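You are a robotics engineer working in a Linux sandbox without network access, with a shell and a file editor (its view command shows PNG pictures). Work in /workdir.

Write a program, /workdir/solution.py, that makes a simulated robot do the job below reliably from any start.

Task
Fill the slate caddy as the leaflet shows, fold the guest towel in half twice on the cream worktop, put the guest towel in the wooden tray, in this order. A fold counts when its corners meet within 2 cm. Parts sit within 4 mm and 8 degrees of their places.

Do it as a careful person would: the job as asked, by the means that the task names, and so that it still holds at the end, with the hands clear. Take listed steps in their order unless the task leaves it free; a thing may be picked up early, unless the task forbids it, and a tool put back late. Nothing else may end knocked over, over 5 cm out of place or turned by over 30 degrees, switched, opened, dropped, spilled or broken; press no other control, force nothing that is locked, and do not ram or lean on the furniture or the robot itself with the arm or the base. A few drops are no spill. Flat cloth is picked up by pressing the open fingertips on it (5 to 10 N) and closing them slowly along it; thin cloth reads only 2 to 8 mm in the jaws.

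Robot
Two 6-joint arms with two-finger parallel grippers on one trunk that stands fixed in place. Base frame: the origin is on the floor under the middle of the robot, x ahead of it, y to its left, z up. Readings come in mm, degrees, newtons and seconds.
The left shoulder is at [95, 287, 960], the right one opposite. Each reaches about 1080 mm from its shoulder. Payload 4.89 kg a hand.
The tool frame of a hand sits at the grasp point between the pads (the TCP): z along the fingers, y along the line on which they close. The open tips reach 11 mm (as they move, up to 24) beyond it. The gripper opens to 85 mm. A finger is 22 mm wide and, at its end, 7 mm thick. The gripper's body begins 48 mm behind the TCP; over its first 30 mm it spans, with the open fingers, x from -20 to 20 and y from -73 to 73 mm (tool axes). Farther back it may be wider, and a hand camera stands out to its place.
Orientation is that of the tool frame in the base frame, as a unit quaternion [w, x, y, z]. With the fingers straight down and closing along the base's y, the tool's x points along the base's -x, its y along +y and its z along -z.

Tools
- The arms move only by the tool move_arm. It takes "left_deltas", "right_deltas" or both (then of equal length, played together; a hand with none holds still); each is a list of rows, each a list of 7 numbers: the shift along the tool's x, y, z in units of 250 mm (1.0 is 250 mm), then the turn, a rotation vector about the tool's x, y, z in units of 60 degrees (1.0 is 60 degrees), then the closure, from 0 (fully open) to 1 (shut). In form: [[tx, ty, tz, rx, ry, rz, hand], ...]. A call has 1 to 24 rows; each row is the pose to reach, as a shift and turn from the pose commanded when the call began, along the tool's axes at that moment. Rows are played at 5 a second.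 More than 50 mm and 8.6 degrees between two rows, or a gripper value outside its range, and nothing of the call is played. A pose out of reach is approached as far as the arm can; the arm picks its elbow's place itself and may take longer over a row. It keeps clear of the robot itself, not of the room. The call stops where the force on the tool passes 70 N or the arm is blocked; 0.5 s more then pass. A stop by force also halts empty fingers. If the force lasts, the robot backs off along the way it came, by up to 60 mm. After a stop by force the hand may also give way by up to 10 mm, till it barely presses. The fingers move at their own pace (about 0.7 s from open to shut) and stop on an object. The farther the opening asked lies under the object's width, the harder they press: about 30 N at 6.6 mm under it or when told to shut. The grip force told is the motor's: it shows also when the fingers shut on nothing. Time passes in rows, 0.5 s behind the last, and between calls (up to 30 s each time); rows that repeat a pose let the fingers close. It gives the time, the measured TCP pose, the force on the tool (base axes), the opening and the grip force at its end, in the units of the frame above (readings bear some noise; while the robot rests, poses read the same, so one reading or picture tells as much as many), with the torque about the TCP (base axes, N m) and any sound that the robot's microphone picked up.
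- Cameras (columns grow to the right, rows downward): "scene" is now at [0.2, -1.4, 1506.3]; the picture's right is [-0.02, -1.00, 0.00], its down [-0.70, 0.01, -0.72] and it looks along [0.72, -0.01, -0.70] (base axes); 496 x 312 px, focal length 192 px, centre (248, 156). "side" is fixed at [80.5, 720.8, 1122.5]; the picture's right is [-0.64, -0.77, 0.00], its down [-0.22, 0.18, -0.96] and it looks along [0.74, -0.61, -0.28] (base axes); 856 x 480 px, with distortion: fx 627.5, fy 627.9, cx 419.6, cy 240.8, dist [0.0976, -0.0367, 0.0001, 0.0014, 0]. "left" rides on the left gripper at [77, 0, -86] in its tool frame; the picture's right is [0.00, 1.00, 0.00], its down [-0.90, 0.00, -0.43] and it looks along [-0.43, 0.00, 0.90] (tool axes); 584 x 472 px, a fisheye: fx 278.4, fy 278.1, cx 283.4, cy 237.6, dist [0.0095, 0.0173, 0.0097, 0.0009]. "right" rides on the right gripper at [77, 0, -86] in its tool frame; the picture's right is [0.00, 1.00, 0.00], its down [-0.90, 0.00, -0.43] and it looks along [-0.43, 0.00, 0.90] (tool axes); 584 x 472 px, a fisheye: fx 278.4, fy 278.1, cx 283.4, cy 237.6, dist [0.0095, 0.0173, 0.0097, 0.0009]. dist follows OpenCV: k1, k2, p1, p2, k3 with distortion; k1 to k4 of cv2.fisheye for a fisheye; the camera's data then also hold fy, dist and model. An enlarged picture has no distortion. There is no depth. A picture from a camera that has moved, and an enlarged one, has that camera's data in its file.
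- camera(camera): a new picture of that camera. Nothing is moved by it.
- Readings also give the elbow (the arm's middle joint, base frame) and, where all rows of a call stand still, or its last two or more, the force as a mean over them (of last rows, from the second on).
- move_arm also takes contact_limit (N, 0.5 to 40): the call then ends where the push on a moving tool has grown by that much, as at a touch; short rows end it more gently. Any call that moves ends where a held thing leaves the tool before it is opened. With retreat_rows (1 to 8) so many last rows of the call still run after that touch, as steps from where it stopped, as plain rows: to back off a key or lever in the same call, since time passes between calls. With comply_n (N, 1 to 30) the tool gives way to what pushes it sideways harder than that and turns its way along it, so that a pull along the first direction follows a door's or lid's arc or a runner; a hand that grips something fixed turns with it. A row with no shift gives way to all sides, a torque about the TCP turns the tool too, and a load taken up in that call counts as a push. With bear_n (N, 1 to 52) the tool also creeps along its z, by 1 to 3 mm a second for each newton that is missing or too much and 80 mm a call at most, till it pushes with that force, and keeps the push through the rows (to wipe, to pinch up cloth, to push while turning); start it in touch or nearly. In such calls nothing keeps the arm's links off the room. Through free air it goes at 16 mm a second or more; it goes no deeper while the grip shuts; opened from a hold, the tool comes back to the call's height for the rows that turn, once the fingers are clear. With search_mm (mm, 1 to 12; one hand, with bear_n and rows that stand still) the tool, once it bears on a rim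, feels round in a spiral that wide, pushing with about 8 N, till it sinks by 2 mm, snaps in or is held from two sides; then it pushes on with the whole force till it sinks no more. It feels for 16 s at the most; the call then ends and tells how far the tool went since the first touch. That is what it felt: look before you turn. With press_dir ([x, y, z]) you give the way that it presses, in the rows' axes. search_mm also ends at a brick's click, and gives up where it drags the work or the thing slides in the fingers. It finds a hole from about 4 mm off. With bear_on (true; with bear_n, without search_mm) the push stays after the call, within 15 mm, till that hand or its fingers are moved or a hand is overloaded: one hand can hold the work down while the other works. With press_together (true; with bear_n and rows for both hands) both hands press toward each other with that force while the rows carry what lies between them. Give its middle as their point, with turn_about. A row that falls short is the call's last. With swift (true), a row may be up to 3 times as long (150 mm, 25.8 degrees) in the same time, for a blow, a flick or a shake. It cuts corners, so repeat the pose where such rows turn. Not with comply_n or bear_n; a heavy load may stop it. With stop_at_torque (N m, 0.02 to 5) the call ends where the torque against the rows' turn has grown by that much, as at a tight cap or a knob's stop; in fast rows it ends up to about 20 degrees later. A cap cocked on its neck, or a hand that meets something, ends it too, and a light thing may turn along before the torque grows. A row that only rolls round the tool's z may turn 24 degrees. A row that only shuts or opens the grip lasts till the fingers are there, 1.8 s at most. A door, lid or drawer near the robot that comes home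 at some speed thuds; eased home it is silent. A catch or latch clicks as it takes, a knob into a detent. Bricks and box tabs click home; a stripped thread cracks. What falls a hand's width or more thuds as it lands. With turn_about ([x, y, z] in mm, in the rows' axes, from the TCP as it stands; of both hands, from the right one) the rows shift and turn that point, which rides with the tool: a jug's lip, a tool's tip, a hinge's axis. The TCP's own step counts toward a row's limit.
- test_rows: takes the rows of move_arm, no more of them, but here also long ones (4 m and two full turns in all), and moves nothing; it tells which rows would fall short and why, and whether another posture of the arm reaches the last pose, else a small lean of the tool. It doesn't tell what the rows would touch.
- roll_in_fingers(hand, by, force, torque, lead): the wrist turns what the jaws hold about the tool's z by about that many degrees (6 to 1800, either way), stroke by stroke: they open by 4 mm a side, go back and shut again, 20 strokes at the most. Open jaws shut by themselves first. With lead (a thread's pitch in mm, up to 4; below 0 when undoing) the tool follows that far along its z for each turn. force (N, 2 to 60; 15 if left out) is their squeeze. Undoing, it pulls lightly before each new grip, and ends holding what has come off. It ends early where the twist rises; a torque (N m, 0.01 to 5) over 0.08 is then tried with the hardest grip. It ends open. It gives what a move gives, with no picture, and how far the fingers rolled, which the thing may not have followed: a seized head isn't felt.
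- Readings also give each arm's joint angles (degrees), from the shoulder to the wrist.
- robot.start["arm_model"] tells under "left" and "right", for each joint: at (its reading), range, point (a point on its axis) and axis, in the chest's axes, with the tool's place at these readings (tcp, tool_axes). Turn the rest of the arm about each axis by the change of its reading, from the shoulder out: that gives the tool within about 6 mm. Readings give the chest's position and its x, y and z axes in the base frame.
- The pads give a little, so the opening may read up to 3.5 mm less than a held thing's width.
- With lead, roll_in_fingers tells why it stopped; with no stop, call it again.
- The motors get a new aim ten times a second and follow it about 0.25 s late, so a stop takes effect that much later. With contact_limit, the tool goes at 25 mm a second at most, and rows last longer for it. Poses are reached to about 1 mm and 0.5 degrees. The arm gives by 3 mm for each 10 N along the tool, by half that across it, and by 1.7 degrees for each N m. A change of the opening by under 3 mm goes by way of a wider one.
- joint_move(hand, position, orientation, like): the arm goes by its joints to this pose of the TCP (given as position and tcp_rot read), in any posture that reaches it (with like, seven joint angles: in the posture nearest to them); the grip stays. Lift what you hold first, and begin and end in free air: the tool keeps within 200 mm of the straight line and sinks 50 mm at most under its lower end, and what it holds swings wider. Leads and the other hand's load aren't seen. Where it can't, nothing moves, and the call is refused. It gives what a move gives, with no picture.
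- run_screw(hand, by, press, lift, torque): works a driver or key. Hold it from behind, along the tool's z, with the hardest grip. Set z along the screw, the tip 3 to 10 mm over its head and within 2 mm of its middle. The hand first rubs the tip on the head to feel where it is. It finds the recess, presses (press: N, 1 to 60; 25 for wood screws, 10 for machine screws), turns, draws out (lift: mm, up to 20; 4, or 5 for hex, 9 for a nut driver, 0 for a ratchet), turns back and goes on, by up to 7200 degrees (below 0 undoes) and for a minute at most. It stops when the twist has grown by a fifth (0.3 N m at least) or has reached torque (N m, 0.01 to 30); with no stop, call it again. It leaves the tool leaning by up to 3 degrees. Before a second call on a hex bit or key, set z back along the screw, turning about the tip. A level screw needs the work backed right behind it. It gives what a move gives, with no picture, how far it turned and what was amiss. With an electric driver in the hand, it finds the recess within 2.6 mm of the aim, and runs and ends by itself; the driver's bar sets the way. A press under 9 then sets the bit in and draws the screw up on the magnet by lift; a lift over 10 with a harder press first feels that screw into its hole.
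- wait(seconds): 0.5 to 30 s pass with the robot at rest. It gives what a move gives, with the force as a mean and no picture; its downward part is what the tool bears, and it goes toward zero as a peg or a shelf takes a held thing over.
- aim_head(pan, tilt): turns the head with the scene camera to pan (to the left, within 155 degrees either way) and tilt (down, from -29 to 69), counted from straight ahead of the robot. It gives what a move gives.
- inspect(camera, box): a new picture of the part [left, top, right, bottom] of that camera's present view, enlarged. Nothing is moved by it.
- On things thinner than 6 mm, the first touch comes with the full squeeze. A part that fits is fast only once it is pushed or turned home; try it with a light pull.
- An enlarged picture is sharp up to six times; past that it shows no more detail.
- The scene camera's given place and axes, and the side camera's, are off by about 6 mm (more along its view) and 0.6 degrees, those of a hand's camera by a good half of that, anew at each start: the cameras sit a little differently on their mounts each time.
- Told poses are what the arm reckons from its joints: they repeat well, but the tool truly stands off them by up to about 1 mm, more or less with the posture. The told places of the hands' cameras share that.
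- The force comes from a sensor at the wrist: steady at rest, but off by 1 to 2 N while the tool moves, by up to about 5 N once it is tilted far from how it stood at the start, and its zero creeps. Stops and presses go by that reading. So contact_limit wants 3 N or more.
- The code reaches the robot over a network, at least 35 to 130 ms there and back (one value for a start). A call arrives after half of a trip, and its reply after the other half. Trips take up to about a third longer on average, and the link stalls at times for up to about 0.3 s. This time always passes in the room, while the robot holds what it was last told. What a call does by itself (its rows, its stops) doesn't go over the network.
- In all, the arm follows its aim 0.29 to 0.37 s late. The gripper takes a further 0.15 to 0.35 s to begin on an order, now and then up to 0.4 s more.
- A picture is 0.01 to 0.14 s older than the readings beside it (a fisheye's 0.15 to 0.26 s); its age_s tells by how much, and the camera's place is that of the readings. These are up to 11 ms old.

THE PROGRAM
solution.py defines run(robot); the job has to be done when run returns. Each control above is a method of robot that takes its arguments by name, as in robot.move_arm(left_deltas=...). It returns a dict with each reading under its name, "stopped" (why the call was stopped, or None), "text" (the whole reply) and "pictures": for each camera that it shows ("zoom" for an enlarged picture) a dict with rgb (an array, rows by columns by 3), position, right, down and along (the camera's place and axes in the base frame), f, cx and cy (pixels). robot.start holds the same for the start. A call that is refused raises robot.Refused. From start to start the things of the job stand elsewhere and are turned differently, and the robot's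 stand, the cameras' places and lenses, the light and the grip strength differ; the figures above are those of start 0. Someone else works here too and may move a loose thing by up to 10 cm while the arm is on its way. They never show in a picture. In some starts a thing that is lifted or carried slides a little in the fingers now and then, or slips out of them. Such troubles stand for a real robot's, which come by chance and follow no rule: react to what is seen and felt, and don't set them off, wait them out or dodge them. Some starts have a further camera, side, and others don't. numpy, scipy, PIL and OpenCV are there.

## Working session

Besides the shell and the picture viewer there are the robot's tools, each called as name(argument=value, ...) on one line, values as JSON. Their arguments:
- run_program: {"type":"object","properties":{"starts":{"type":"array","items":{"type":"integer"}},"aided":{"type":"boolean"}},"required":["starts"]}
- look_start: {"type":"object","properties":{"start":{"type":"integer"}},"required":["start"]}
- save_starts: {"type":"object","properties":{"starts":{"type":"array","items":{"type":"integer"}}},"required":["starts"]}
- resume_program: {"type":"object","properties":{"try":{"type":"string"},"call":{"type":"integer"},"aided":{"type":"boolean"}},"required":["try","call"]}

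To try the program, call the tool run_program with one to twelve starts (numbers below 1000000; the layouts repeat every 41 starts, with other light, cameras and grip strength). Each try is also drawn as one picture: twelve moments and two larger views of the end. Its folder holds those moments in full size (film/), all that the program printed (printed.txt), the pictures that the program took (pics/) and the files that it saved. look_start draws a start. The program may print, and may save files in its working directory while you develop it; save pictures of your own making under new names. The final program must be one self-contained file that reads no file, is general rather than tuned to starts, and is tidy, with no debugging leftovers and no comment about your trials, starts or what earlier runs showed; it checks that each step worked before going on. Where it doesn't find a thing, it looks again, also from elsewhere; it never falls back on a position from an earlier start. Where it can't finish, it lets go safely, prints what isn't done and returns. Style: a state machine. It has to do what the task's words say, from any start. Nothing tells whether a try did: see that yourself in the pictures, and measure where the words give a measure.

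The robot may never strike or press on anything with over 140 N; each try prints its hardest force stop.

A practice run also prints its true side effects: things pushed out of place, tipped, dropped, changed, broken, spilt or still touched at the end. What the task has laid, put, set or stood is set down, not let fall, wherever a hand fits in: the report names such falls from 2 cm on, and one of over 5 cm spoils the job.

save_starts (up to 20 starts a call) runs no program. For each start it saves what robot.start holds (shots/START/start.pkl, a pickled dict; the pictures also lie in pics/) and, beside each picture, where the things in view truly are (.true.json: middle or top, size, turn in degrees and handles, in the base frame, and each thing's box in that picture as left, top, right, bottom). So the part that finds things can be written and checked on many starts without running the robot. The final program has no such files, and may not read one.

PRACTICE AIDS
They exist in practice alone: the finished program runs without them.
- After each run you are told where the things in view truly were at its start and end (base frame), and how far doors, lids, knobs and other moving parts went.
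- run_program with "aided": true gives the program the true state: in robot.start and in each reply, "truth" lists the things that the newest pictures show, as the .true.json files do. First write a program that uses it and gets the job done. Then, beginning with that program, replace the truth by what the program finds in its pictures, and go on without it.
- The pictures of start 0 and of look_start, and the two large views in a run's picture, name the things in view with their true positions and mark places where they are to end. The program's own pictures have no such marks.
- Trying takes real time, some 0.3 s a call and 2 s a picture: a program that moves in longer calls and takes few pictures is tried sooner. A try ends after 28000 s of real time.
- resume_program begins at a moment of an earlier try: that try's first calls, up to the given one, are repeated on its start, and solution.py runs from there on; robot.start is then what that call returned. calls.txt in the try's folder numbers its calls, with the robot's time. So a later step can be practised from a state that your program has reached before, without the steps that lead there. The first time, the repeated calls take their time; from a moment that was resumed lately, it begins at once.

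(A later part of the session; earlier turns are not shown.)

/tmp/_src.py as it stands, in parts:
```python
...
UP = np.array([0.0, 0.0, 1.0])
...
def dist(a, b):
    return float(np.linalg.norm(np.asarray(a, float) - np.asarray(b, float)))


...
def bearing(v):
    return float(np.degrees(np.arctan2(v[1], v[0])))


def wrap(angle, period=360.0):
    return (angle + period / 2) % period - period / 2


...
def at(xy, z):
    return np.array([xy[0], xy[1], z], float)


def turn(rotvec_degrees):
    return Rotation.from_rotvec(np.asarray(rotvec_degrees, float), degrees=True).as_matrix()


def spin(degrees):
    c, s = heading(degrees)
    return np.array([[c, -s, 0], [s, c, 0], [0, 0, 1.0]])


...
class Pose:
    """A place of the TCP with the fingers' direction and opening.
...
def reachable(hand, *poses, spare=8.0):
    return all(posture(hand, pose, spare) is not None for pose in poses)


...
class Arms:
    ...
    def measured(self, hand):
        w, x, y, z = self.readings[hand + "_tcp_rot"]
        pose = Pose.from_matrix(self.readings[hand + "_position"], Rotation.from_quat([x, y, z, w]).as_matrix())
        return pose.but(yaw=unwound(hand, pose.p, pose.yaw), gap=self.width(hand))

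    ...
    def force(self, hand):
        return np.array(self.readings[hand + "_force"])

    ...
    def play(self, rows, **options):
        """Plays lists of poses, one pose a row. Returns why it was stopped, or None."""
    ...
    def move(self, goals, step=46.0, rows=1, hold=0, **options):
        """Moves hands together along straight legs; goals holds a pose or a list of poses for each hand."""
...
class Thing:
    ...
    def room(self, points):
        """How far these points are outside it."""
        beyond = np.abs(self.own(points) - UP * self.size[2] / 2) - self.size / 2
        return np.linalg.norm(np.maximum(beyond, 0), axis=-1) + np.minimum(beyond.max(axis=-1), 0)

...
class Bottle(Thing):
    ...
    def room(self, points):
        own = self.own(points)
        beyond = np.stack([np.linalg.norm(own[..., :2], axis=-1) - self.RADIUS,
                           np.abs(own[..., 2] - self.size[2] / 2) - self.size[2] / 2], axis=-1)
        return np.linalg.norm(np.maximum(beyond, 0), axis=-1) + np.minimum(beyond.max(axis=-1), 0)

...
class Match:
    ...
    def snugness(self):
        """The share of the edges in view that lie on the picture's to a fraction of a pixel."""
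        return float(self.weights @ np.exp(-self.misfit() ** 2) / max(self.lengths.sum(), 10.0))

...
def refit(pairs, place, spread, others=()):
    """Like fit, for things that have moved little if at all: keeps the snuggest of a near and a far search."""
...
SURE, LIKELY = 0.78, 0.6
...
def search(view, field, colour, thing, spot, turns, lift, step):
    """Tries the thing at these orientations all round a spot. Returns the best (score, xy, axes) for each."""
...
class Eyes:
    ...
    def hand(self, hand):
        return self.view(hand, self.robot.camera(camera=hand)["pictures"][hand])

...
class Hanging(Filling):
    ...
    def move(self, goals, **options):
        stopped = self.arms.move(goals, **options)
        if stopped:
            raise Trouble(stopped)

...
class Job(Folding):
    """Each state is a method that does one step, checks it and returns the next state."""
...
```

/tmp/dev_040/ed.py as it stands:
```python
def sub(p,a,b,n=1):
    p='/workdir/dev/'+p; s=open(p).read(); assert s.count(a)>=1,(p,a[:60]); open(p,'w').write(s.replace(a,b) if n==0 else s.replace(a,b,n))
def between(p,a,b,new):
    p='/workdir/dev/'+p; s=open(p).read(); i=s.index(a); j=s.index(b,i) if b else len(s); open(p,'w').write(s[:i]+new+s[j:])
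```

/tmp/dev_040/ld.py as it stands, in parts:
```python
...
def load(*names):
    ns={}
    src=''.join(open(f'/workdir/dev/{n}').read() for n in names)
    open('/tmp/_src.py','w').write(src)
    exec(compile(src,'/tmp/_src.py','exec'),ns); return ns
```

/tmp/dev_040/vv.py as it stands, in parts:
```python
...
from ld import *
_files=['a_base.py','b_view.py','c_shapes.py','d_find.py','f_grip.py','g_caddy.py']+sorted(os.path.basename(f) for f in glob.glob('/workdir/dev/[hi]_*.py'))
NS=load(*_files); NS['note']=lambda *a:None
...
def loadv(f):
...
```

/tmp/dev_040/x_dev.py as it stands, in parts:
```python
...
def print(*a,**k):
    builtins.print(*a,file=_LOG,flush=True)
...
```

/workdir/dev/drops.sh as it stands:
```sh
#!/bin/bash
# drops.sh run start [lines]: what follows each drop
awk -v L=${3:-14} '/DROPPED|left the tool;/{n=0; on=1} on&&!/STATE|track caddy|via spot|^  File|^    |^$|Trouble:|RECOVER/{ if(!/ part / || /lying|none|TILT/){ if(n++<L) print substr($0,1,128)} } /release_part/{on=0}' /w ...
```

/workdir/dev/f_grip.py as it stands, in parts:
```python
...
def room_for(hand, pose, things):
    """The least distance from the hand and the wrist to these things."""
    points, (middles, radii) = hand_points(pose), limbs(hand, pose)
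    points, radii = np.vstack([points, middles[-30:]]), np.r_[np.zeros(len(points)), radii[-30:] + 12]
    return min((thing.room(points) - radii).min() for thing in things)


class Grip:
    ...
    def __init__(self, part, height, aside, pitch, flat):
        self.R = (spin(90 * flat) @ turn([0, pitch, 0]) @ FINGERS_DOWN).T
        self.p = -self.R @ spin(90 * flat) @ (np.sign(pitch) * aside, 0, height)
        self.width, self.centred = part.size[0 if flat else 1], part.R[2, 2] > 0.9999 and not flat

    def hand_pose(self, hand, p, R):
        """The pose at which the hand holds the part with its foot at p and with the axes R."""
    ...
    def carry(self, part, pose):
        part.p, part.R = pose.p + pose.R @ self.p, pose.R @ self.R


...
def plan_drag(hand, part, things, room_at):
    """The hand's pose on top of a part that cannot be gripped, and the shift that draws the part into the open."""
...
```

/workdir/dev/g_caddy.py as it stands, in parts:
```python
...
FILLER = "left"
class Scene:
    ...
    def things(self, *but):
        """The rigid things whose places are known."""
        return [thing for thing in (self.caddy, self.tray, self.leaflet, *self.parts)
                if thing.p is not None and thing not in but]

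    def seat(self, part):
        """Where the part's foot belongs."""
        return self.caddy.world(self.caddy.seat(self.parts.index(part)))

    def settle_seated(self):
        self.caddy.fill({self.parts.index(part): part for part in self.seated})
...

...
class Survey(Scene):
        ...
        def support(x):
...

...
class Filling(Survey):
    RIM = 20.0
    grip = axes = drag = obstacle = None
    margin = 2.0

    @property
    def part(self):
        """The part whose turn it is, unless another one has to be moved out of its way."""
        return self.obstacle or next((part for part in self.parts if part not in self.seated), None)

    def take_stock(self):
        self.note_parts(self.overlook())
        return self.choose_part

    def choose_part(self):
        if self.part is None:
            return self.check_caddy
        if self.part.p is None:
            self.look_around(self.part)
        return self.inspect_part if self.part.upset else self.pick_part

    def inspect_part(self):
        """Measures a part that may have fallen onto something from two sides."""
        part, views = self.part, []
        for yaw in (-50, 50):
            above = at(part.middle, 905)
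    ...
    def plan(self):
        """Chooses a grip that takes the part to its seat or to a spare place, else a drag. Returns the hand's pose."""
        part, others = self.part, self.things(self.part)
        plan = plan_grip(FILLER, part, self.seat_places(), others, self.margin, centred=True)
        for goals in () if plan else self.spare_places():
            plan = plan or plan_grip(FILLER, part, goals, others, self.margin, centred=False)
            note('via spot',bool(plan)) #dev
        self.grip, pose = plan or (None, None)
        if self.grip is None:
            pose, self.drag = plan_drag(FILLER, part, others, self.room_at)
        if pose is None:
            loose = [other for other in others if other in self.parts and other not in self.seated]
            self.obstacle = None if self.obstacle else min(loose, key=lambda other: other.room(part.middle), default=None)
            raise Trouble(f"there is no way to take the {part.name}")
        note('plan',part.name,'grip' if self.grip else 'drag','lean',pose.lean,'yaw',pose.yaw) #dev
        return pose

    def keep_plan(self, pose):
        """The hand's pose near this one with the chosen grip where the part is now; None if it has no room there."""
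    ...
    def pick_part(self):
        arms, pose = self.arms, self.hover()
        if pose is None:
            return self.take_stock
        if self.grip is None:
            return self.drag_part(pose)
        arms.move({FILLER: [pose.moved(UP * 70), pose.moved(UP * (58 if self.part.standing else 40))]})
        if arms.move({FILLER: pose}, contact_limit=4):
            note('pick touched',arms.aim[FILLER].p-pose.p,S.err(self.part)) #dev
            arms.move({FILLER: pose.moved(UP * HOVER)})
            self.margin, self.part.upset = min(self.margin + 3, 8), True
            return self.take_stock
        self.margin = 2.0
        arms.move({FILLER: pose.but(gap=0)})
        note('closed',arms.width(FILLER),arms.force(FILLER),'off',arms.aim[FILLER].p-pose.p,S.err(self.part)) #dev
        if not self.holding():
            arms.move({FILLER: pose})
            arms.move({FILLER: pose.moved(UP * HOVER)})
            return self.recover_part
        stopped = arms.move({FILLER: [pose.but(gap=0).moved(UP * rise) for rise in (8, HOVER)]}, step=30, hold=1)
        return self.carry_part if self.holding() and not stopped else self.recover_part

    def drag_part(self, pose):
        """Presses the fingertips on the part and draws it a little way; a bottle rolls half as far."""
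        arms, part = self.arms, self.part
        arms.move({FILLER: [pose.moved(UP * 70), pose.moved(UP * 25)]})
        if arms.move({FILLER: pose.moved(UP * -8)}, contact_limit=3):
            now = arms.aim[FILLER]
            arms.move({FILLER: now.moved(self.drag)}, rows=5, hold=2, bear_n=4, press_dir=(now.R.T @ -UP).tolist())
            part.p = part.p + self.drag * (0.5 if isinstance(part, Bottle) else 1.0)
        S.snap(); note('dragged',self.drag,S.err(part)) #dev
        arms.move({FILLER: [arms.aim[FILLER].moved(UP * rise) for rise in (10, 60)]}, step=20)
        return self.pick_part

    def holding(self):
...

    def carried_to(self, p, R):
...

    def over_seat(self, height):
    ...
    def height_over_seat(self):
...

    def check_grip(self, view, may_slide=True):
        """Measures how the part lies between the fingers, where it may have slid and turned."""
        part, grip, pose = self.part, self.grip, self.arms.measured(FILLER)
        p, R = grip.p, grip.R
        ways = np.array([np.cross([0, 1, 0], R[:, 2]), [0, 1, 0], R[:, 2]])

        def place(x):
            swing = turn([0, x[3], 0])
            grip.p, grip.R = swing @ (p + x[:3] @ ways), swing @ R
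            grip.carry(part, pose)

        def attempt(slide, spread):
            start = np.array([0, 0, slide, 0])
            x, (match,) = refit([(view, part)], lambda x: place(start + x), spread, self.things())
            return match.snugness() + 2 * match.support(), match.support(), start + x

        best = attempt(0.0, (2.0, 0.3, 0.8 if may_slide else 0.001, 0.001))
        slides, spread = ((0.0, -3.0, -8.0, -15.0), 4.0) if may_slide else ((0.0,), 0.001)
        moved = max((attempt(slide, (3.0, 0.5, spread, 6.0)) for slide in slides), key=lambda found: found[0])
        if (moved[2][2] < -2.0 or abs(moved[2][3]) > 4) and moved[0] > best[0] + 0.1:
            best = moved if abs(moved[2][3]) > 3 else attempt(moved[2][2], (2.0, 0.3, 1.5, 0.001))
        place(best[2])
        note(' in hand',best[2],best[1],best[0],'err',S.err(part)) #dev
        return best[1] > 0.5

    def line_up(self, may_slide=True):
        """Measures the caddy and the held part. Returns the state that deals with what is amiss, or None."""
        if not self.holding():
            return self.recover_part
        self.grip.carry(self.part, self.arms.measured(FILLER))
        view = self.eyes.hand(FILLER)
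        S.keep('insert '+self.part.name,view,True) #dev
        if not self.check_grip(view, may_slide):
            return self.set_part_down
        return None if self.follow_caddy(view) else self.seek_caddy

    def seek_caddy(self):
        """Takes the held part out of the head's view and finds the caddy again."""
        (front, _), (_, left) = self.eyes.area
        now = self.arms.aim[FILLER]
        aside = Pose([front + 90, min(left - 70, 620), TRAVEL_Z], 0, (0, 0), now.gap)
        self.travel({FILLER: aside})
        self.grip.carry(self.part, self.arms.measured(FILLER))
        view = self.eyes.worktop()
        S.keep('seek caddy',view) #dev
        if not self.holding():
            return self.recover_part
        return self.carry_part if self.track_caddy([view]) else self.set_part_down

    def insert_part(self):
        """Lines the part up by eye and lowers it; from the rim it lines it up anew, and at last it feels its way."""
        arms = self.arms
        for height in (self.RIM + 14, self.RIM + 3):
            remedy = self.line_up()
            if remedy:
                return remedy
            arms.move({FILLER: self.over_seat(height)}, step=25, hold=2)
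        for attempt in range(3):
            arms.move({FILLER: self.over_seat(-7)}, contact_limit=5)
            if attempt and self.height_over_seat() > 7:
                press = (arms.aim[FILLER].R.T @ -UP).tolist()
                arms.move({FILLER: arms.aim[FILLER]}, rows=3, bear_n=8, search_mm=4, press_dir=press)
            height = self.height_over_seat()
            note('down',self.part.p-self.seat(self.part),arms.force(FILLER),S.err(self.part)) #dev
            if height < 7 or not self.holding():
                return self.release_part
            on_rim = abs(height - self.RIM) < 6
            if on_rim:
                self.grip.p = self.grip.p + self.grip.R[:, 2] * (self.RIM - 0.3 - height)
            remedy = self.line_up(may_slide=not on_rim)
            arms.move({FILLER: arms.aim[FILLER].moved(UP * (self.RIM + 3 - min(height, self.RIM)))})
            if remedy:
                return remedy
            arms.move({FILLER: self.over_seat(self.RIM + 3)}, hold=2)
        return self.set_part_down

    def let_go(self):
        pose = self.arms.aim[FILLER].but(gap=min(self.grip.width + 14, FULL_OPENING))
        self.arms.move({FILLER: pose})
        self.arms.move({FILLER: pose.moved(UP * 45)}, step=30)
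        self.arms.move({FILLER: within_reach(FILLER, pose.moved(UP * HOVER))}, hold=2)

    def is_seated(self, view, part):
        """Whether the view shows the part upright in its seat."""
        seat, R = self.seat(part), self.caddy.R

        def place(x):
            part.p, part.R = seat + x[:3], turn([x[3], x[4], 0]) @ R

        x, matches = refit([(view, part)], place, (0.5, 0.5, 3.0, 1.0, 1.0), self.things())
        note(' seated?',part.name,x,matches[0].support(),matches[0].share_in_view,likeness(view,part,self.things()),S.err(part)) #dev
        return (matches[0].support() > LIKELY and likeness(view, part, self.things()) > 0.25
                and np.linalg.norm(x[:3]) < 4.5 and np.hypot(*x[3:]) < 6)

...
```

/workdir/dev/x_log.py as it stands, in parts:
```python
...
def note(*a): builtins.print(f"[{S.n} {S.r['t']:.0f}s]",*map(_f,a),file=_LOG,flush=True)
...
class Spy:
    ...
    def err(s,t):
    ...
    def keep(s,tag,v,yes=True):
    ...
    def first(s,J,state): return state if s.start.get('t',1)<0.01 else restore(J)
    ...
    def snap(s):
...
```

View /workdir/out/m.png

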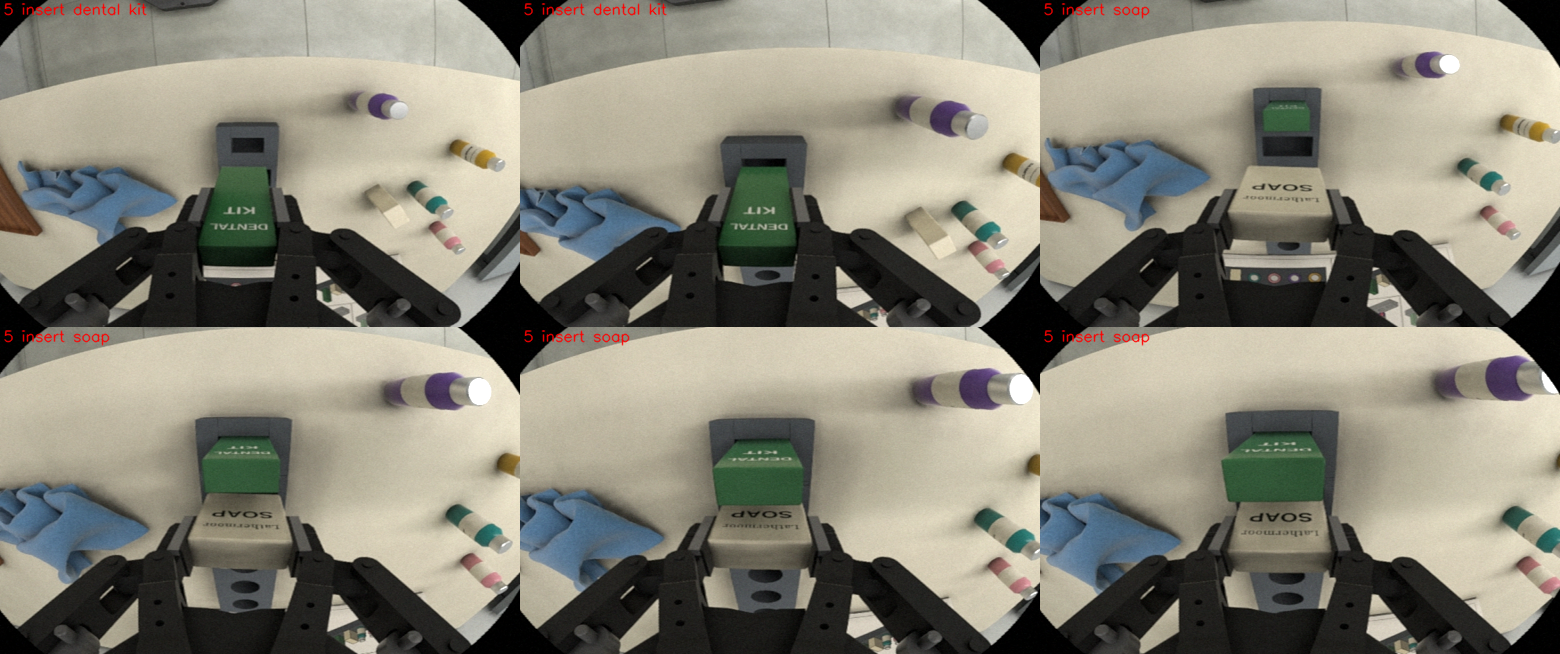

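```bash
cd /workdir; python3 - <<'E'
import re,glob,collections,numpy as np
D=collections.defaultdict(list)
for f in sorted(glob.glob('/workdir/runs/0[34][0-9]_*/log.txt')):
    st=None
    for l in open(f):
        m=re.search(r'STATE (\S+)',l)
        if m: st=m.group(1)
        m=re.search(r'seated\? (dental kit|soap|shower gel|lotion|conditioner|shampoo) \[(.*?)\] (\S+) (\S+) (\S+) (.*)',l)
        if m:
            k=m.group(1); k=k if k in('soap','dental kit') else 'bottle'
            e=re.match(r'e\[(.*?)\]',m.group(6)); e=np.linalg.norm([float(x) for x in e.group(1).split()]) if e else -1
            D[k,st].append((float(m.group(3)),float(m.group(5)),e,f[14:26]))
for k,v in sorted(D.items()):
    good=np.array([x[:2] for x in v if x[2]<6]); print(k,len(v),'support',np.sort(good[:,0])[:8],'med',np.median(good[:,0]),'like',np.sort(good[:,1])[:3],'BAD',[x for x in v if x[2]>=6])
E
cat dev/b_view.py
```

```text
('bottle', 'check_caddy') 152 support [0.65 0.66 0.66 0.66 0.67 0.68 0.7  0.7 ] med 0.86 like [0.5  0.51 0.55] BAD []
('bottle', 'release_part') 107 support [0.89 0.9  0.92 0.92 0.92 0.92 0.92 0.92] med 0.96 like [0.58 0.58 0.59] BAD []
('dental kit', 'check_caddy') 38 support [0.72 0.79 0.84 0.85 0.85 0.85 0.85 0.86] med 0.9 like [0.86 0.86 0.86] BAD []
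('dental kit', 'release_part') 37 support [0.78 0.84 0.89 0.89 0.9  0.91 0.91 0.92] med 0.95 like [0.75 0.79 0.82] BAD [(0.45, 0.82, np.float64(43.11043957094383), '034_start15/'), (0.43, 0.82, np.float64(45.46977017755863), '034_start19/')]
('soap', 'check_caddy') 38 support [0.81 0.87 0.87 0.87 0.88 0.88 0.89 0.89] med 0.95 like [0.7  0.7  0.72] BAD []
('soap', 'release_part') 34 support [0.95 0.95 0.96 0.96 0.96 0.96 0.96 0.96] med 0.98 like [0.96 0.96 0.96] BAD [(0.74, 0.96, np.float64(20.515574571529797), '042_start5/l')]


# ----------------------------------------------------------------------------
# Cameras
# ----------------------------------------------------------------------------
TABLE_Z = 740.0
WORK_AREA = np.array([[540.0, -640.0], [1250.0, 820.0]])

# Each colour as log(red / green) and log(blue / green), less those of the worktop.
TINTS = {"dental kit": (-0.53, -0.33), "soap": (0.0, -0.03), "shower gel": (-0.95, 0.03),
         "lotion": (0.35, 0.12), "conditioner": (0.26, 0.62), "shampoo": (0.2, -0.95),
         "caddy": (-0.08, 0.13), "leaflet": (-0.08, 0.13), "tray": (0.37, -0.34),
         "towel": (-0.35, 0.33), "worktop": (0.0, 0.0)}


class Camera:
    """What is learnt of a camera: how it is shifted and turned on its mount, and the worktop's colour in it."""

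    def __init__(self):
        self.error = np.zeros(6)
        self.white = None


class View:
    """A picture with its camera, the arms as screens before it, and the area (two corners) where things can be."""

    def __init__(self, camera, picture, screens=(), area=WORK_AREA):
        self.camera, self.screens, self.area = camera, list(screens), area
        self.rgb = picture["rgb"]
        self.told_origin = np.array(picture["position"], float)
        along = unit(picture["along"])
        right = unit(np.cross(picture["down"], along))
        self.told_axes = np.column_stack([right, np.cross(along, right), along])
        self.focal = np.array([picture["f"], picture.get("fy", picture["f"])])
        self.middle = np.array([picture["cx"], picture["cy"]]) - 0.5
        self.fisheye = np.array(picture["dist"][:4]) if picture.get("model") == "fisheye" else None
        self.size = np.array(self.rgb.shape[1::-1])
        self.smooth = cv2.GaussianBlur(self.rgb.astype(np.float32), (0, 0), 0.7)
        if camera.white is None:
            camera.white = self.worktop_colour()

    def worktop_colour(self):
        """The commonest colour among the lighter ones on the worktop."""
        pixels = self.project(np.mgrid[660:950:8, -500:550:8, TABLE_Z:TABLE_Z + 1].reshape(3, -1).T)
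        colours = self.sample(pixels[self.shows(pixels)]) + 4
        green = np.percentile(colours[:, 1], 60)
        colours = colours[colours[:, 1] > 0.8 * green]
        return np.median(colours / colours[:, 1:2], axis=0) * green - 4

    @property
    def origin(self):
        return self.told_origin + self.told_axes @ self.camera.error[:3]

    @property
    def axes(self):
        return self.told_axes @ turn(self.camera.error[3:])

    def bent(self, angle):
        return angle * (1 + sum(k * angle ** (2 * i + 2) for i, k in enumerate(self.fisheye)))

    def project(self, points):
        v = (np.asarray(points, float) - self.origin) @ self.axes
        if self.fisheye is None:
            flat = v[..., :2] / np.maximum(v[..., 2:], 1.0)
        else:
            off = np.linalg.norm(v[..., :2], axis=-1, keepdims=True) + 1e-9
            flat = v[..., :2] / off * self.bent(np.arctan2(off, v[..., 2:]))
        return flat * self.focal + self.middle

    def rays(self, pixels):
        flat = (np.asarray(pixels, float) - self.middle) / self.focal
        off = np.linalg.norm(flat, axis=-1, keepdims=True) + 1e-9
        if self.fisheye is None:
            angle = np.arctan(off)
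        else:
            angles = np.linspace(0, 1.6, 400)
            angle = np.interp(off, self.bent(angles), angles)
        return np.concatenate([flat / off * np.sin(angle), np.cos(angle)], axis=-1) @ self.axes.T

    def on_level(self, pixels, z):
        """Where these pixels lie if they are at the height z."""
        rays = self.rays(pixels)
        return self.origin + rays * (z - self.origin[2]) / np.minimum(rays[..., 2:], -1e-3)

    def shows(self, pixels, margin=3.0):
        inside = np.all((pixels > margin) & (pixels < self.size - 1 - margin), axis=-1)
        if self.fisheye is not None:
            inside &= np.linalg.norm((pixels - self.middle) / self.focal, axis=-1) < 1.05
        return inside

    def sample(self, pixels, image=None):
        image = self.smooth if image is None else image
        flat = np.asarray(pixels, np.float32).reshape(-1, 2)
        padded = np.resize(flat, (-(-len(flat) // 512) or 1, 512, 2))
        values = cv2.remap(image, padded, None, cv2.INTER_LINEAR, borderMode=cv2.BORDER_REPLICATE)
        return values.reshape(-1, *image.shape[2:])[:len(flat)].reshape(*np.shape(pixels)[:-1], *image.shape[2:])

    def grain(self, p):
        """The size of a pixel at this place, in mm."""
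        return dist(p, self.origin) / self.focal[0]

    @cached_property
    def tints(self):
        """Each pixel's two tints, and the log of its brightness against the worktop's."""
        logs = np.log((cv2.GaussianBlur(self.smooth, (0, 0), 0.7) + 4) / (self.camera.white + 4))
        return np.dstack([logs[..., 0] - logs[..., 1], logs[..., 2] - logs[..., 1], logs.mean(axis=2)])

    def coloured(self, name):
        """The pixels that have this thing's colour."""
        tint, light = np.array(TINTS[name]), self.tints[..., 2]
        strength = np.linalg.norm(tint)
        if name == "worktop":
            return np.all(np.abs(self.tints[..., :2]) < (0.035, 0.05), axis=2) & (light > -0.4)
        if name == "soap":
            return np.all(np.abs(self.tints[..., :2] - tint) < (0.07, 0.09), axis=2) & (light > -1.0)
        along, aside = self.tints[..., :2] @ unit(tint), np.abs(self.tints[..., :2] @ across(unit(tint)))
        if strength < 0.2:
            return (along > 0.04) & (along < 0.24) & (aside < 0.08) & (light < -0.3)
        return (along > min(0.55 * strength, 0.25)) & (aside < 0.02 + 0.25 * along) & (light > -2.0)

    def past_arms(self, overhang):
        """The pixels that look past the arms at the area where things can be, or so far before its front."""
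        pixels = np.mgrid[2:self.size[1]:4, 2:self.size[0]:4][::-1].transpose(1, 2, 0)
        spots = self.on_level(pixels, TABLE_Z + 5)
        low, high = self.area[0] - (overhang, 0), self.area[1]
        mask = self.shows(pixels) & np.all((spots[..., :2] > low) & (spots[..., :2] < high), axis=2)
        for screen in self.screens:
            mask[mask] = ~screen.hides(self.origin, spots[mask])
        return cv2.resize(mask.astype(np.uint8), tuple(self.size), interpolation=cv2.INTER_NEAREST) > 0

    @cached_property
    def work_area(self):
        return self.past_arms(0.0)

    @cached_property
    def edge_field(self):
        """The sharp edges as vectors of twice their angle, nearly 1 long where they stand out of the grain."""
        logs = np.log(self.smooth + 25)
        logs -= cv2.GaussianBlur(logs, (0, 0), 3.5)
        gx, gy = (cv2.Sobel(logs, cv2.CV_32F, *order) / 8 for order in ((1, 0), (0, 1)))
        field = np.dstack([(gx * gx - gy * gy).mean(axis=2), (2 * gx * gy).mean(axis=2)])
        field = cv2.GaussianBlur(field, (0, 0), 0.8)
        power = np.linalg.norm(field, axis=2, keepdims=True)
        return (field / (power + 10 * np.percentile(power[self.rgb.min(axis=2) > 30], 35) + 1e-6)).astype(np.float32)
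```

```bash
cd /workdir; dev/drops.sh 042 13 40 | cut -c1-125 | tail -60
```

```text
[91 145s]  part shower gel 0.96 e[1.93 0.26 -0.80] TILT90 lying
[95 155s] inspect 0.89 e[0.91 -0.33 -0.80] TILT90 lying tilt 90.0 z 753.7
[95 155s] plan shower gel grip lean [-14.3 -53.1] yaw 75.0
[97 160s] hover 0.93 e[0.96 0.67 -0.80] TILT90 lying
[100 165s] closed 27.8 [0.10 1.30 0.70] off [-0.26 0.11 -0.00] e[-0.04 -0.33 -0.80] TILT90 lying
[103 171s]  in hand [0.77 -0.20 0.25 0.00] 0.98 2.57 err e[0.58 0.00 0.33] TILT1
[106 175s] set down [0.43 0.23 0.73] e[0.43 0.19 -0.27] TILT1
[113 183s] plan shower gel grip lean [0.00 0.00] yaw 23.6
[115 188s] hover 0.96 e[-0.12 -0.05 0.00]
[118 194s] closed 27.8 [0.90 0.00 -0.30] off [0.32 0.15 0.30] e[-0.12 -0.05 0.00]
[121 198s]  in hand [-0.40 0.03 0.00 0.00] 0.82 2.27 err e[0.64 -0.01 -0.30]
[121 198s]  caddy 1.00 moved 0.37 e[0.22 0.28 0.00] y0.4
[123 200s]  in hand [-0.09 -0.02 0.02 0.00] 0.87 2.41 err e[-0.39 -0.39 -0.57]
[123 200s]  caddy 1.00 moved 0.24 e[0.02 0.14 0.00] y0.3
[125 204s] down [0.04 -0.24 -6.47] [1.00 0.10 1.20] e[0.09 -0.42 -6.47]
[137 221s]   STOP stopped in row 1 (left hand): the held thing left the tool; the commanded pose is now the measured one
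[145 234s] inspect 0.97 e[0.15 -0.00 0.00] tilt 0.00 z 780.5
[145 234s] plan lotion grip lean [0.00 0.00] yaw 45.0
[147 237s] hover 0.92 e[-0.08 -0.17 0.00]
[150 243s] closed 27.8 [0.60 -0.10 0.30] off [-0.72 0.67 0.10] e[0.92 -1.17 -1.00]
[155 250s] DROPPED lotion 2 5 [736.0 401.0 754.0] tilt 90 in caddy [-47.4 46.2 14.0]
[161 258s]  part lotion 0.83 e[0.87 0.07 -0.80] TILT90 lying
[161 258s]  part conditioner 0.88 e[0.44 0.32 -0.80] TILT90 lying
[165 277s] inspect 0.89 e[0.75 0.29 -0.80] TILT90 lying tilt 90.0 z 753.7
[165 277s] plan lotion drag lean [0.00 0.00] yaw -96.3
[168 286s] hover 0.88 e[0.07 -0.06 -0.80] TILT90 lying
[168 286s] plan lotion drag lean [0.00 0.00] yaw -96.1
[172 291s] dragged [-29.0 7.76 0.00] e[11.6 -4.18 -0.80] TILT90 lying
[173 293s] plan lotion drag lean [0.00 0.00] yaw -96.1
[175 296s] hover 0.88 e[0.18 -0.54 -0.80] TILT90 lying
[175 296s] plan lotion drag lean [0.00 0.00] yaw -95.6
[177 298s] hover 0.88 e[-0.11 -0.39 -0.80] TILT90 lying
[177 298s] plan lotion drag lean [0.00 0.00] yaw -95.6
[181 304s] dragged [-30.0 0.00 0.00] e[12.9 -1.39 -0.80] TILT90 lying
[182 306s] plan lotion drag lean [0.00 0.00] yaw -95.6
[184 309s] hover 0.85 e[0.31 1.31 -0.80] TILT90 lying
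[184 309s] plan lotion drag lean [0.00 0.00] yaw -101.9
[186 326s] hover 0.85 e[0.09 0.08 -0.80] TILT90 lying
[186 326s] plan lotion drag lean [0.00 0.00] yaw -97.6
[190 332s] dragged [-29.0 7.76 0.00] e[13.6 -3.04 -0.80] TILT90 lying
[191 334s] plan lotion drag lean [0.00 0.00] yaw -97.6
[193 337s] hover 0.91 e[-0.05 -0.57 -0.80] TILT90 lying
[193 337s] plan lotion drag lean [0.00 0.00] yaw -96.8
[195 340s] hover 0.88 e[-0.40 -0.78 -0.80] TILT90 lying
[195 340s] plan lotion drag lean [0.00 0.00] yaw -97.4
[199 346s] dragged [29.0 -7.76 0.00] e[-9.91 2.33 -0.80] TILT90 lying
[200 348s] plan lotion drag lean [0.00 0.00] yaw -97.4
[202 350s] hover 0.86 e[0.16 -0.46 -0.80] TILT90 lying
[202 350s] plan lotion drag lean [0.00 0.00] yaw -95.9
[204 357s] hover 0.84 e[0.18 0.36 -0.80] TILT90 lying
[204 357s] plan lotion drag lean [0.00 0.00] yaw -96.6
[208 363s] dragged [-29.0 7.76 0.00] e[12.7 -2.76 -0.80] TILT90 lying
[209 365s] plan lotion drag lean [0.00 0.00] yaw -96.6
[211 367s] hover 0.87 e[35.3 24.6 -0.80] TILT90 lying
[211 367s] plan lotion grip lean [-8.49 -34.0] yaw -104.0
[213 374s] hover 0.87 e[-0.30 -0.64 -0.80] TILT90 lying
[213 374s] plan lotion drag lean [0.00 0.00] yaw -93.6
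[215 382s] hover 0.86 e[-0.43 -0.80 -0.80] TILT90 lying
[215 382s] plan lotion drag lean [0.00 0.00] yaw -97.1
[219 388s] dragged [29.0 -7.76 0.00] e[-13.9 2.32 -0.80] TILT90 lying
```

```bash
cd /workdir; cp -r dev /tmp/dev_042; cd dev; python3 - <<'E'
from ed import *
f='g_caddy.py'
between(f,'    def check_grip(self','    def seek_caddy(self','''    def check_grip(self, view, may_slide=True):
        """Measures how the part lies between the fingers, where it may have slid, swung and twisted."""
        part, grip, pose = self.part, self.grip, self.arms.measured(FILLER)
        p, R = grip.p, grip.R
        ways = np.array([np.cross([0, 1, 0], R[:, 2]), [0, 1, 0], R[:, 2]])
        twist = 0.001 if isinstance(part, Bottle) else 1.5

        def place(x):
            swing = turn([0, x[3], 0])
            grip.p, grip.R = swing @ (p + x[:3] @ ways), swing @ R @ spin(x[4])
            grip.carry(part, pose)

        def attempt(slide, *spread):
            start = np.array([0, 0, slide, 0, 0])
            x, (match,) = refit([(view, part)], lambda x: place(start + x), (*spread, twist), self.things())
            return match.snugness() + 2 * match.support(), match.support(), start + x

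        best = attempt(0.0, 2.0, 0.3, 0.8 if may_slide else 0.001, 0.001)
        slides, spread = ((0.0, -3.0, -8.0, -15.0), 4.0) if may_slide else ((0.0,), 0.001)
        moved = max((attempt(slide, 3.0, 0.5, spread, 6.0) for slide in slides), key=lambda found: found[0])
        if (moved[2][2] < -2.0 or abs(moved[2][3]) > 4) and moved[0] > best[0] + 0.1:
            best = moved if abs(moved[2][3]) > 3 else attempt(moved[2][2], 2.0, 0.3, 1.5, 0.001)
        place(best[2])
        grip.slid -= best[2][2]
        note(' in hand',best[2],best[1],best[0],'err',S.err(part)) #dev
        return best[1] > 0.5 and grip.slid < 8

    def line_up(self, may_slide=True):
        """Measures the caddy and the held part. Returns the state that deals with what is amiss, or None."""
        if not self.holding():
            return self.recover_part
        self.grip.carry(self.part, self.arms.measured(FILLER))
        view = self.eyes.hand(FILLER)
        S.keep('insert '+self.part.name,view,True) #dev
        if not self.check_grip(view, may_slide):
            return self.set_part_down
        return None if self.follow_caddy(view) else self.seek_caddy

''')
between(f,'    def insert_part(self','    def let_go(self','''    def insert_part(self):
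        """Lines the part up by eye and lowers it; if it lands on the rim, it goes in corner first."""
        for height in (self.RIM + 14, self.RIM + 3):
            remedy = self.line_up()
            if remedy:
                return remedy
            self.arms.move({FILLER: self.over_seat(height)}, step=25, hold=2)
        height = self.lower_part()
        for _ in range(2):
            if abs(height - self.RIM) > 6:
                break
            self.grip.p = self.grip.p + self.grip.R[:, 2] * (self.RIM - 0.3 - height)
            self.arms.move({FILLER: self.arms.aim[FILLER].moved(UP * 4)}, hold=2)
            remedy = self.line_up(may_slide=False)
            if remedy:
                return remedy
            self.tip_in()
            height = self.lower_part()
        return self.release_part if height < 7 or not self.holding() else self.set_part_down

    def lower_part(self):
        """Lowers the part, slowly past the rim, till it touches. Returns its height over the seat."""
        heights = [*np.arange(self.height_over_seat() - 1, self.RIM - 5, -1)[-12:], -7]
        self.arms.play({FILLER: [self.over_seat(height) for height in heights]}, contact_limit=4)
        self.height_over_seat(); note('down',self.part.p-self.seat(self.part),self.arms.force(FILLER),S.err(self.part)) #dev
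        return self.height_over_seat()

    def tip_in(self):
        """Tilts the part so that a corner of its foot dips in, draws that corner against the walls and rights it."""
        part, caddy = self.part, self.caddy
        inset, push = np.array([3.5, 2.5]), np.array([3.0, 1.6])

        def held(signs, slope, shift, height):
            corner = at(signs * part.size[:2] / (2.8 if isinstance(part, Bottle) else 2), 0)
            tilt = turn(np.degrees(slope) * np.cross(UP, at(signs / part.size[:2], 0)))
            foot = at(signs * shift, self.RIM + height) + corner - tilt @ corner
            return self.carried_to(self.seat(part) + caddy.R @ foot, caddy.R @ tilt @ self.axes)

        steps = ((3.5, -inset, 3), (3.5, -inset, -2.5), (3.5, push, -2.5), (0, push - 0.4, -2.5))
        ways = [(signs, [held(signs, *step) for step in steps]) for signs in np.array(list(product((-1, 1), repeat=2)))]
        signs, way = max(ways, key=lambda choice: room_for(FILLER, choice[1][2], self.things(part))
                         if reachable(FILLER, *choice[1], spare=2.0) else -np.inf)
        if reachable(FILLER, *way, spare=2.0):
            stopped = self.arms.move({FILLER: way}, rows=4, hold=1, contact_limit=12)
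            S.snap(); note('tip in',signs,bool(stopped),self.arms.force(FILLER),S.err(caddy)) #dev
            caddy.p = caddy.p + caddy.R @ at(signs * (push - 0.6), 0) * (not stopped)
            self.settle_seated()

''')
sub(f,'''        return (matches[0].support() > LIKELY and likeness''','''        return (matches[0].support() > (0.83 if part.name == "soap" else LIKELY) and likeness''')
sub(f,'''            return self.inspect_part
        for view in views:''','''            return self.inspect_part
        if part is not self.obstacle and dist(part.p, self.seat(part)) < 3.5 and part.R[2, 2] > 0.995 and trust > SURE:
            self.seated.append(part)
            self.settle_seated()
            return self.choose_part
        for view in views:''')
sub(f,'''        if self.grip is None:
            pose, self.drag = plan_drag(FILLER, part, others, self.room_at)
        if pose is None:
            loose = [other for other in others if other in self.parts and other not in self.seated]
''','''        loose = [other for other in others
                 if other in self.parts and other not in self.seated and other.room(part.middle) < 110]
        if self.grip is None and (self.drags < 3 or not loose):
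            pose, self.drag = plan_drag(FILLER, part, others, self.room_at)
        if pose is None:
            self.drags = 0
''')
sub(f,'''    margin = 2.0

    @property''','''    margin, drags = 2.0, 0

    @property''')
sub(f,'''        self.margin = 2.0
        arms.move''','''        self.margin, self.drags = 2.0, 0
        arms.move''')
sub(f,'''        arms.move({FILLER: [arms.aim[FILLER].moved(UP * rise) for rise in (10, 60)]}, step=20)
''','''        arms.move({FILLER: [arms.aim[FILLER].moved(UP * rise) for rise in (10, 60)]}, step=20)
        self.drags += 1
''')
sub('f_grip.py','''part.R[2, 2] > 0.9999 and not flat
''','''part.R[2, 2] > 0.9999 and not flat
        self.slid = 0.0
''')
E
cat > r_err.py <<'E'

STOP=('examine_towel',); T_MAX=500
def run(robot):
    global S
    S=Spy(robot); J=Job(S); S.job=J
    rg=np.random.default_rng(int(abs(robot.start['left_position'][0])*10)); fc=J.follow_caddy; E={}
    def follow_caddy(view):
        ok=fc(view); p=J.part
        if ok and p is not None and J.arms.aim[FILLER].gap==0 and J.parts.index(p)<3:
            if p.name not in E: E[p.name]=np.array([rg.uniform(1.2,2.4)*rg.choice([-1,1]),rg.uniform(-1,1),0]); note('ERROR',p.name,E[p.name])
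            J.caddy.p=J.caddy.p+J.caddy.R@E[p.name]; J.settle_seated()
        return ok
    J.follow_caddy=follow_caddy
    J.run(); note('end',time.time()-S.t0)
E
cat > /tmp/tw.py <<'E'
from vv import *
import re
for f in sorted(glob.glob('/workdir/runs/04[012]_*/v*.pkl')):
    d=pickle.load(open(f,'rb'))
    if d['tag'] not in('insert soap',): continue
    v,T,d=loadv(f); part=T['soap']
    if not part.standing or part.p[2]<775: continue
    t=d['truth']['guest soap']; R0,p0=part.R,part.p
    pose=Pose(**d['aim']['left']); ways=np.array([R0[:,0],R0[:,1],R0[:,2]])
    def place(x): part.p,part.R=p0+x[:3]@ways,R0@spin(x[3])
    x,(m,)=refit([(v,part)],place,(2,0.3,0.8,1.5),list(T.values()))
    print(f[14:],'z',round(p0[2]),'before',round(wrap(bearing(R0[:,1])-t['yaw'],180),1),'after',round(wrap(bearing(part.R[:,1])-t['yaw'],180),1),round(m.support(),2))
E
cd /workdir; dev/py /tmp/tw.py
```

```text
040_start15/v004.pkl z 846 before 0.3 after 0.2 0.9
040_start15/v005.pkl z 780 before 0.3 after 0.2 0.97
040_start19/v003.pkl z 845 before -0.1 after 0.0 0.88
040_start19/v004.pkl z 780 before 0.3 after 0.7 0.97
040_start24/v003.pkl z 845 before -0.5 after -0.3 0.72
040_start24/v004.pkl z 780 before -0.2 after -0.3 0.9
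040_start27/v003.pkl z 846 before -0.2 after 0.0 0.96
040_start27/v004.pkl z 780 before 0.3 after 0.5 0.9
040_start29/v003.pkl z 846 before 0.2 after -0.0 0.88
040_start29/v004.pkl z 781 before 0.5 after 0.6 0.91
040_start30/v003.pkl z 846 before 0.1 after 0.4 0.83
040_start30/v004.pkl z 780 before 0.1 after 0.2 0.96
040_start32/v003.pkl z 846 before 0.5 after 0.2 0.98
040_start32/v004.pkl z 780 before 0.5 after 0.3 0.97
040_start35/v006.pkl z 846 before 0.4 after 0.4 0.9
040_start35/v007.pkl z 780 before -0.0 after -0.1 0.9
040_start36/v004.pkl z 845 before -0.2 after -0.5 0.83
040_start36/v005.pkl z 780 before -0.2 after 0.1 0.9
040_start38/v003.pkl z 845 before -0.6 after -0.2 0.95
040_start38/v004.pkl z 780 before -0.6 after -0.3 0.96
040_start39/v004.pkl z 845 before -0.8 after -0.5 0.93
040_start39/v005.pkl z 780 before -0.8 after -0.5 0.99
040_start7/v005.pkl z 846 before -0.2 after -0.7 0.96
040_start7/v006.pkl z 780 before -0.7 after -1.1 0.97
041_start13/v004.pkl z 847 before -0.3 after -0.3 0.65
041_start13/v005.pkl z 781 before 0.3 after 0.1 0.8
041_start20/v010.pkl z 847 before 0.1 after 0.4 0.89
041_start20/v011.pkl z 780 before -0.3 after -0.1 0.95
041_start26/v009.pkl z 846 before 0.4 after 0.6 0.98
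041_start26/v010.pkl z 780 before -0.1 after 0.1 0.97
041_start5/v004.pkl z 846 before -0.3 after -0.2 0.8
041_start5/v005.pkl z 780 before 0.3 after 0.4 0.81
041_start5/v011.pkl z 845 before 0.5 after 0.3 0.83
041_start5/v012.pkl z 781 before 0.5 after 0.4 0.88
041_start9/v013.pkl z 847 before 0.7 after 0.9 0.89
041_start9/v014.pkl z 780 before 0.7 after 0.8 0.9
041_start9/v025.pkl z 845 before -0.1 after 0.2 0.87
041_start9/v026.pkl z 781 before -0.1 after 0.1 0.87
042_start0/v012.pkl z 845 before 0.4 after 0.6 0.94
042_start0/v013.pkl z 780 before 0.4 after 0.3 0.96
042_start13/v006.pkl z 848 before -0.1 after 0.0 0.85
042_start13/v007.pkl z 780 before -0.6 after -0.3 0.94
042_start16/v014.pkl z 847 before -0.2 after -0.1 0.69
042_start16/v015.pkl z 780 before -0.2 after 0.2 0.97
042_start17/v020.pkl z 846 before -0.5 after -0.0 0.89
042_start17/v021.pkl z 780 before -0.1 after 0.1 0.91
042_start2/v017.pkl z 847 before 2.1 after 0.7 0.88
042_start2/v018.pkl z 781 before 2.1 after 1.1 0.9
042_start20/v023.pkl z 846 before 0.1 after 0.0 0.67
042_start20/v024.pkl z 780 before -0.4 after -0.1 0.97
042_start5/v003.pkl z 846 before 3.0 after 1.3 0.86
042_start5/v004.pkl z 780 before 2.5 after 2.2 0.9
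```

```bash
cd /workdir; sed -i 's/(2,0.3,0.8,1.5)/(2,0.3,0.8,float(sys.argv[1]))/' /tmp/tw.py; for s in 3 6; do dev/py /tmp/tw.py $s | awk '{s+=$7*$7;n++; if($5>2||$7>0.9||$7<-0.9)print} END{print sqrt(s/n)}'; done; grep -n "hover\|closed" runs/042_start2/log.txt | sed -n '1,12p' | cut -c1-120; ls runs/042_start5/pics | head -40 | tr '\n' ' '
```

```text
040_start7/v006.pkl z 780 before -0.7 after -1.2 0.97
042_start2/v017.pkl z 847 before 2.1 after 0.4 0.89
042_start2/v018.pkl z 781 before 2.1 after 0.7 0.91
042_start5/v003.pkl z 846 before 3.0 after 0.6 0.87
042_start5/v004.pkl z 780 before 2.5 after 1.3 0.92
0.465956
040_start7/v006.pkl z 780 before -0.7 after -1.0 0.97
042_start2/v017.pkl z 847 before 2.1 after 0.4 0.89
042_start2/v018.pkl z 781 before 2.1 after 0.5 0.91
042_start5/v003.pkl z 846 before 3.0 after 0.5 0.87
042_start5/v004.pkl z 780 before 2.5 after 0.3 0.95
0.423811
20:[25 38s] hover 0.95 e[1.03 -0.65 0.50] y-0.0
21:[28 44s] closed 29.5 [0.40 0.40 0.60] off [0.47 -0.15 0.50] e[1.03 0.35 0.50] y1.0
43:[45 82s] hover 0.99 e[1.67 -0.24 0.11] y-0.2 TILT90 lying
45:[48 87s] closed 29.5 [1.80 1.00 0.30] off [0.10 -0.69 0.81] e[1.67 0.76 0.11] y-0.2 TILT90 lying
61:[64 112s] hover 0.95 e[1.53 -0.57 0.50] y-0.6
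62:[67 118s] closed 29.5 [0.10 -0.20 0.40] off [0.07 -0.23 0.40] e[0.53 0.43 -0.50] y-0.6
78:[80 135s] hover 0.97 e[0.43 0.15 0.00] y-0.2
79:[83 141s] closed 24.0 [0.30 0.50 0.50] off [-0.23 0.05 0.50] e[0.43 0.15 0.00] y-0.2
94:[98 163s] hover 0.95 e[-0.20 0.31 0.00] y-0.1
95:[101 169s] closed 46.1 [-0.10 0.00 0.00] off [0.00 -0.11 0.20] e[0.80 0.31 0.00] y-0.1
116:[118 206s] hover 0.98 e[1.00 0.45 0.00] y65.3 TILT90 lying
118:[121 212s] closed 24.0 [0.70 -0.70 -0.50] off [-0.65 0.59 0.60] e[1.00 0.45 0.00] y75.3 TILT90 lying
000_left.json 000_left.png 000_right.json 000_right.png 000_scene.json 000_scene.png 000_side.json 000_side.png 004_scene.json 004_scene.png 005_zoom.json 005_zoom.png 006_zoom.json 006_zoom.png 007_zoom.json 007_zoom.png 010_left.json 010_left.png 011_right.json 011_right.png 013_left.json 013_left.png 014_right.json 014_right.png 017_left.json 017_left.png 018_right.json 018_right.png 020_left.json 020_left.png 021_right.json 021_right.png 024_zoom.json 024_zoom.png 025_zoom.json 025_zoom.png 026_zoom.json 026_zoom.png 027_zoom.json 027_zoom.png 
```

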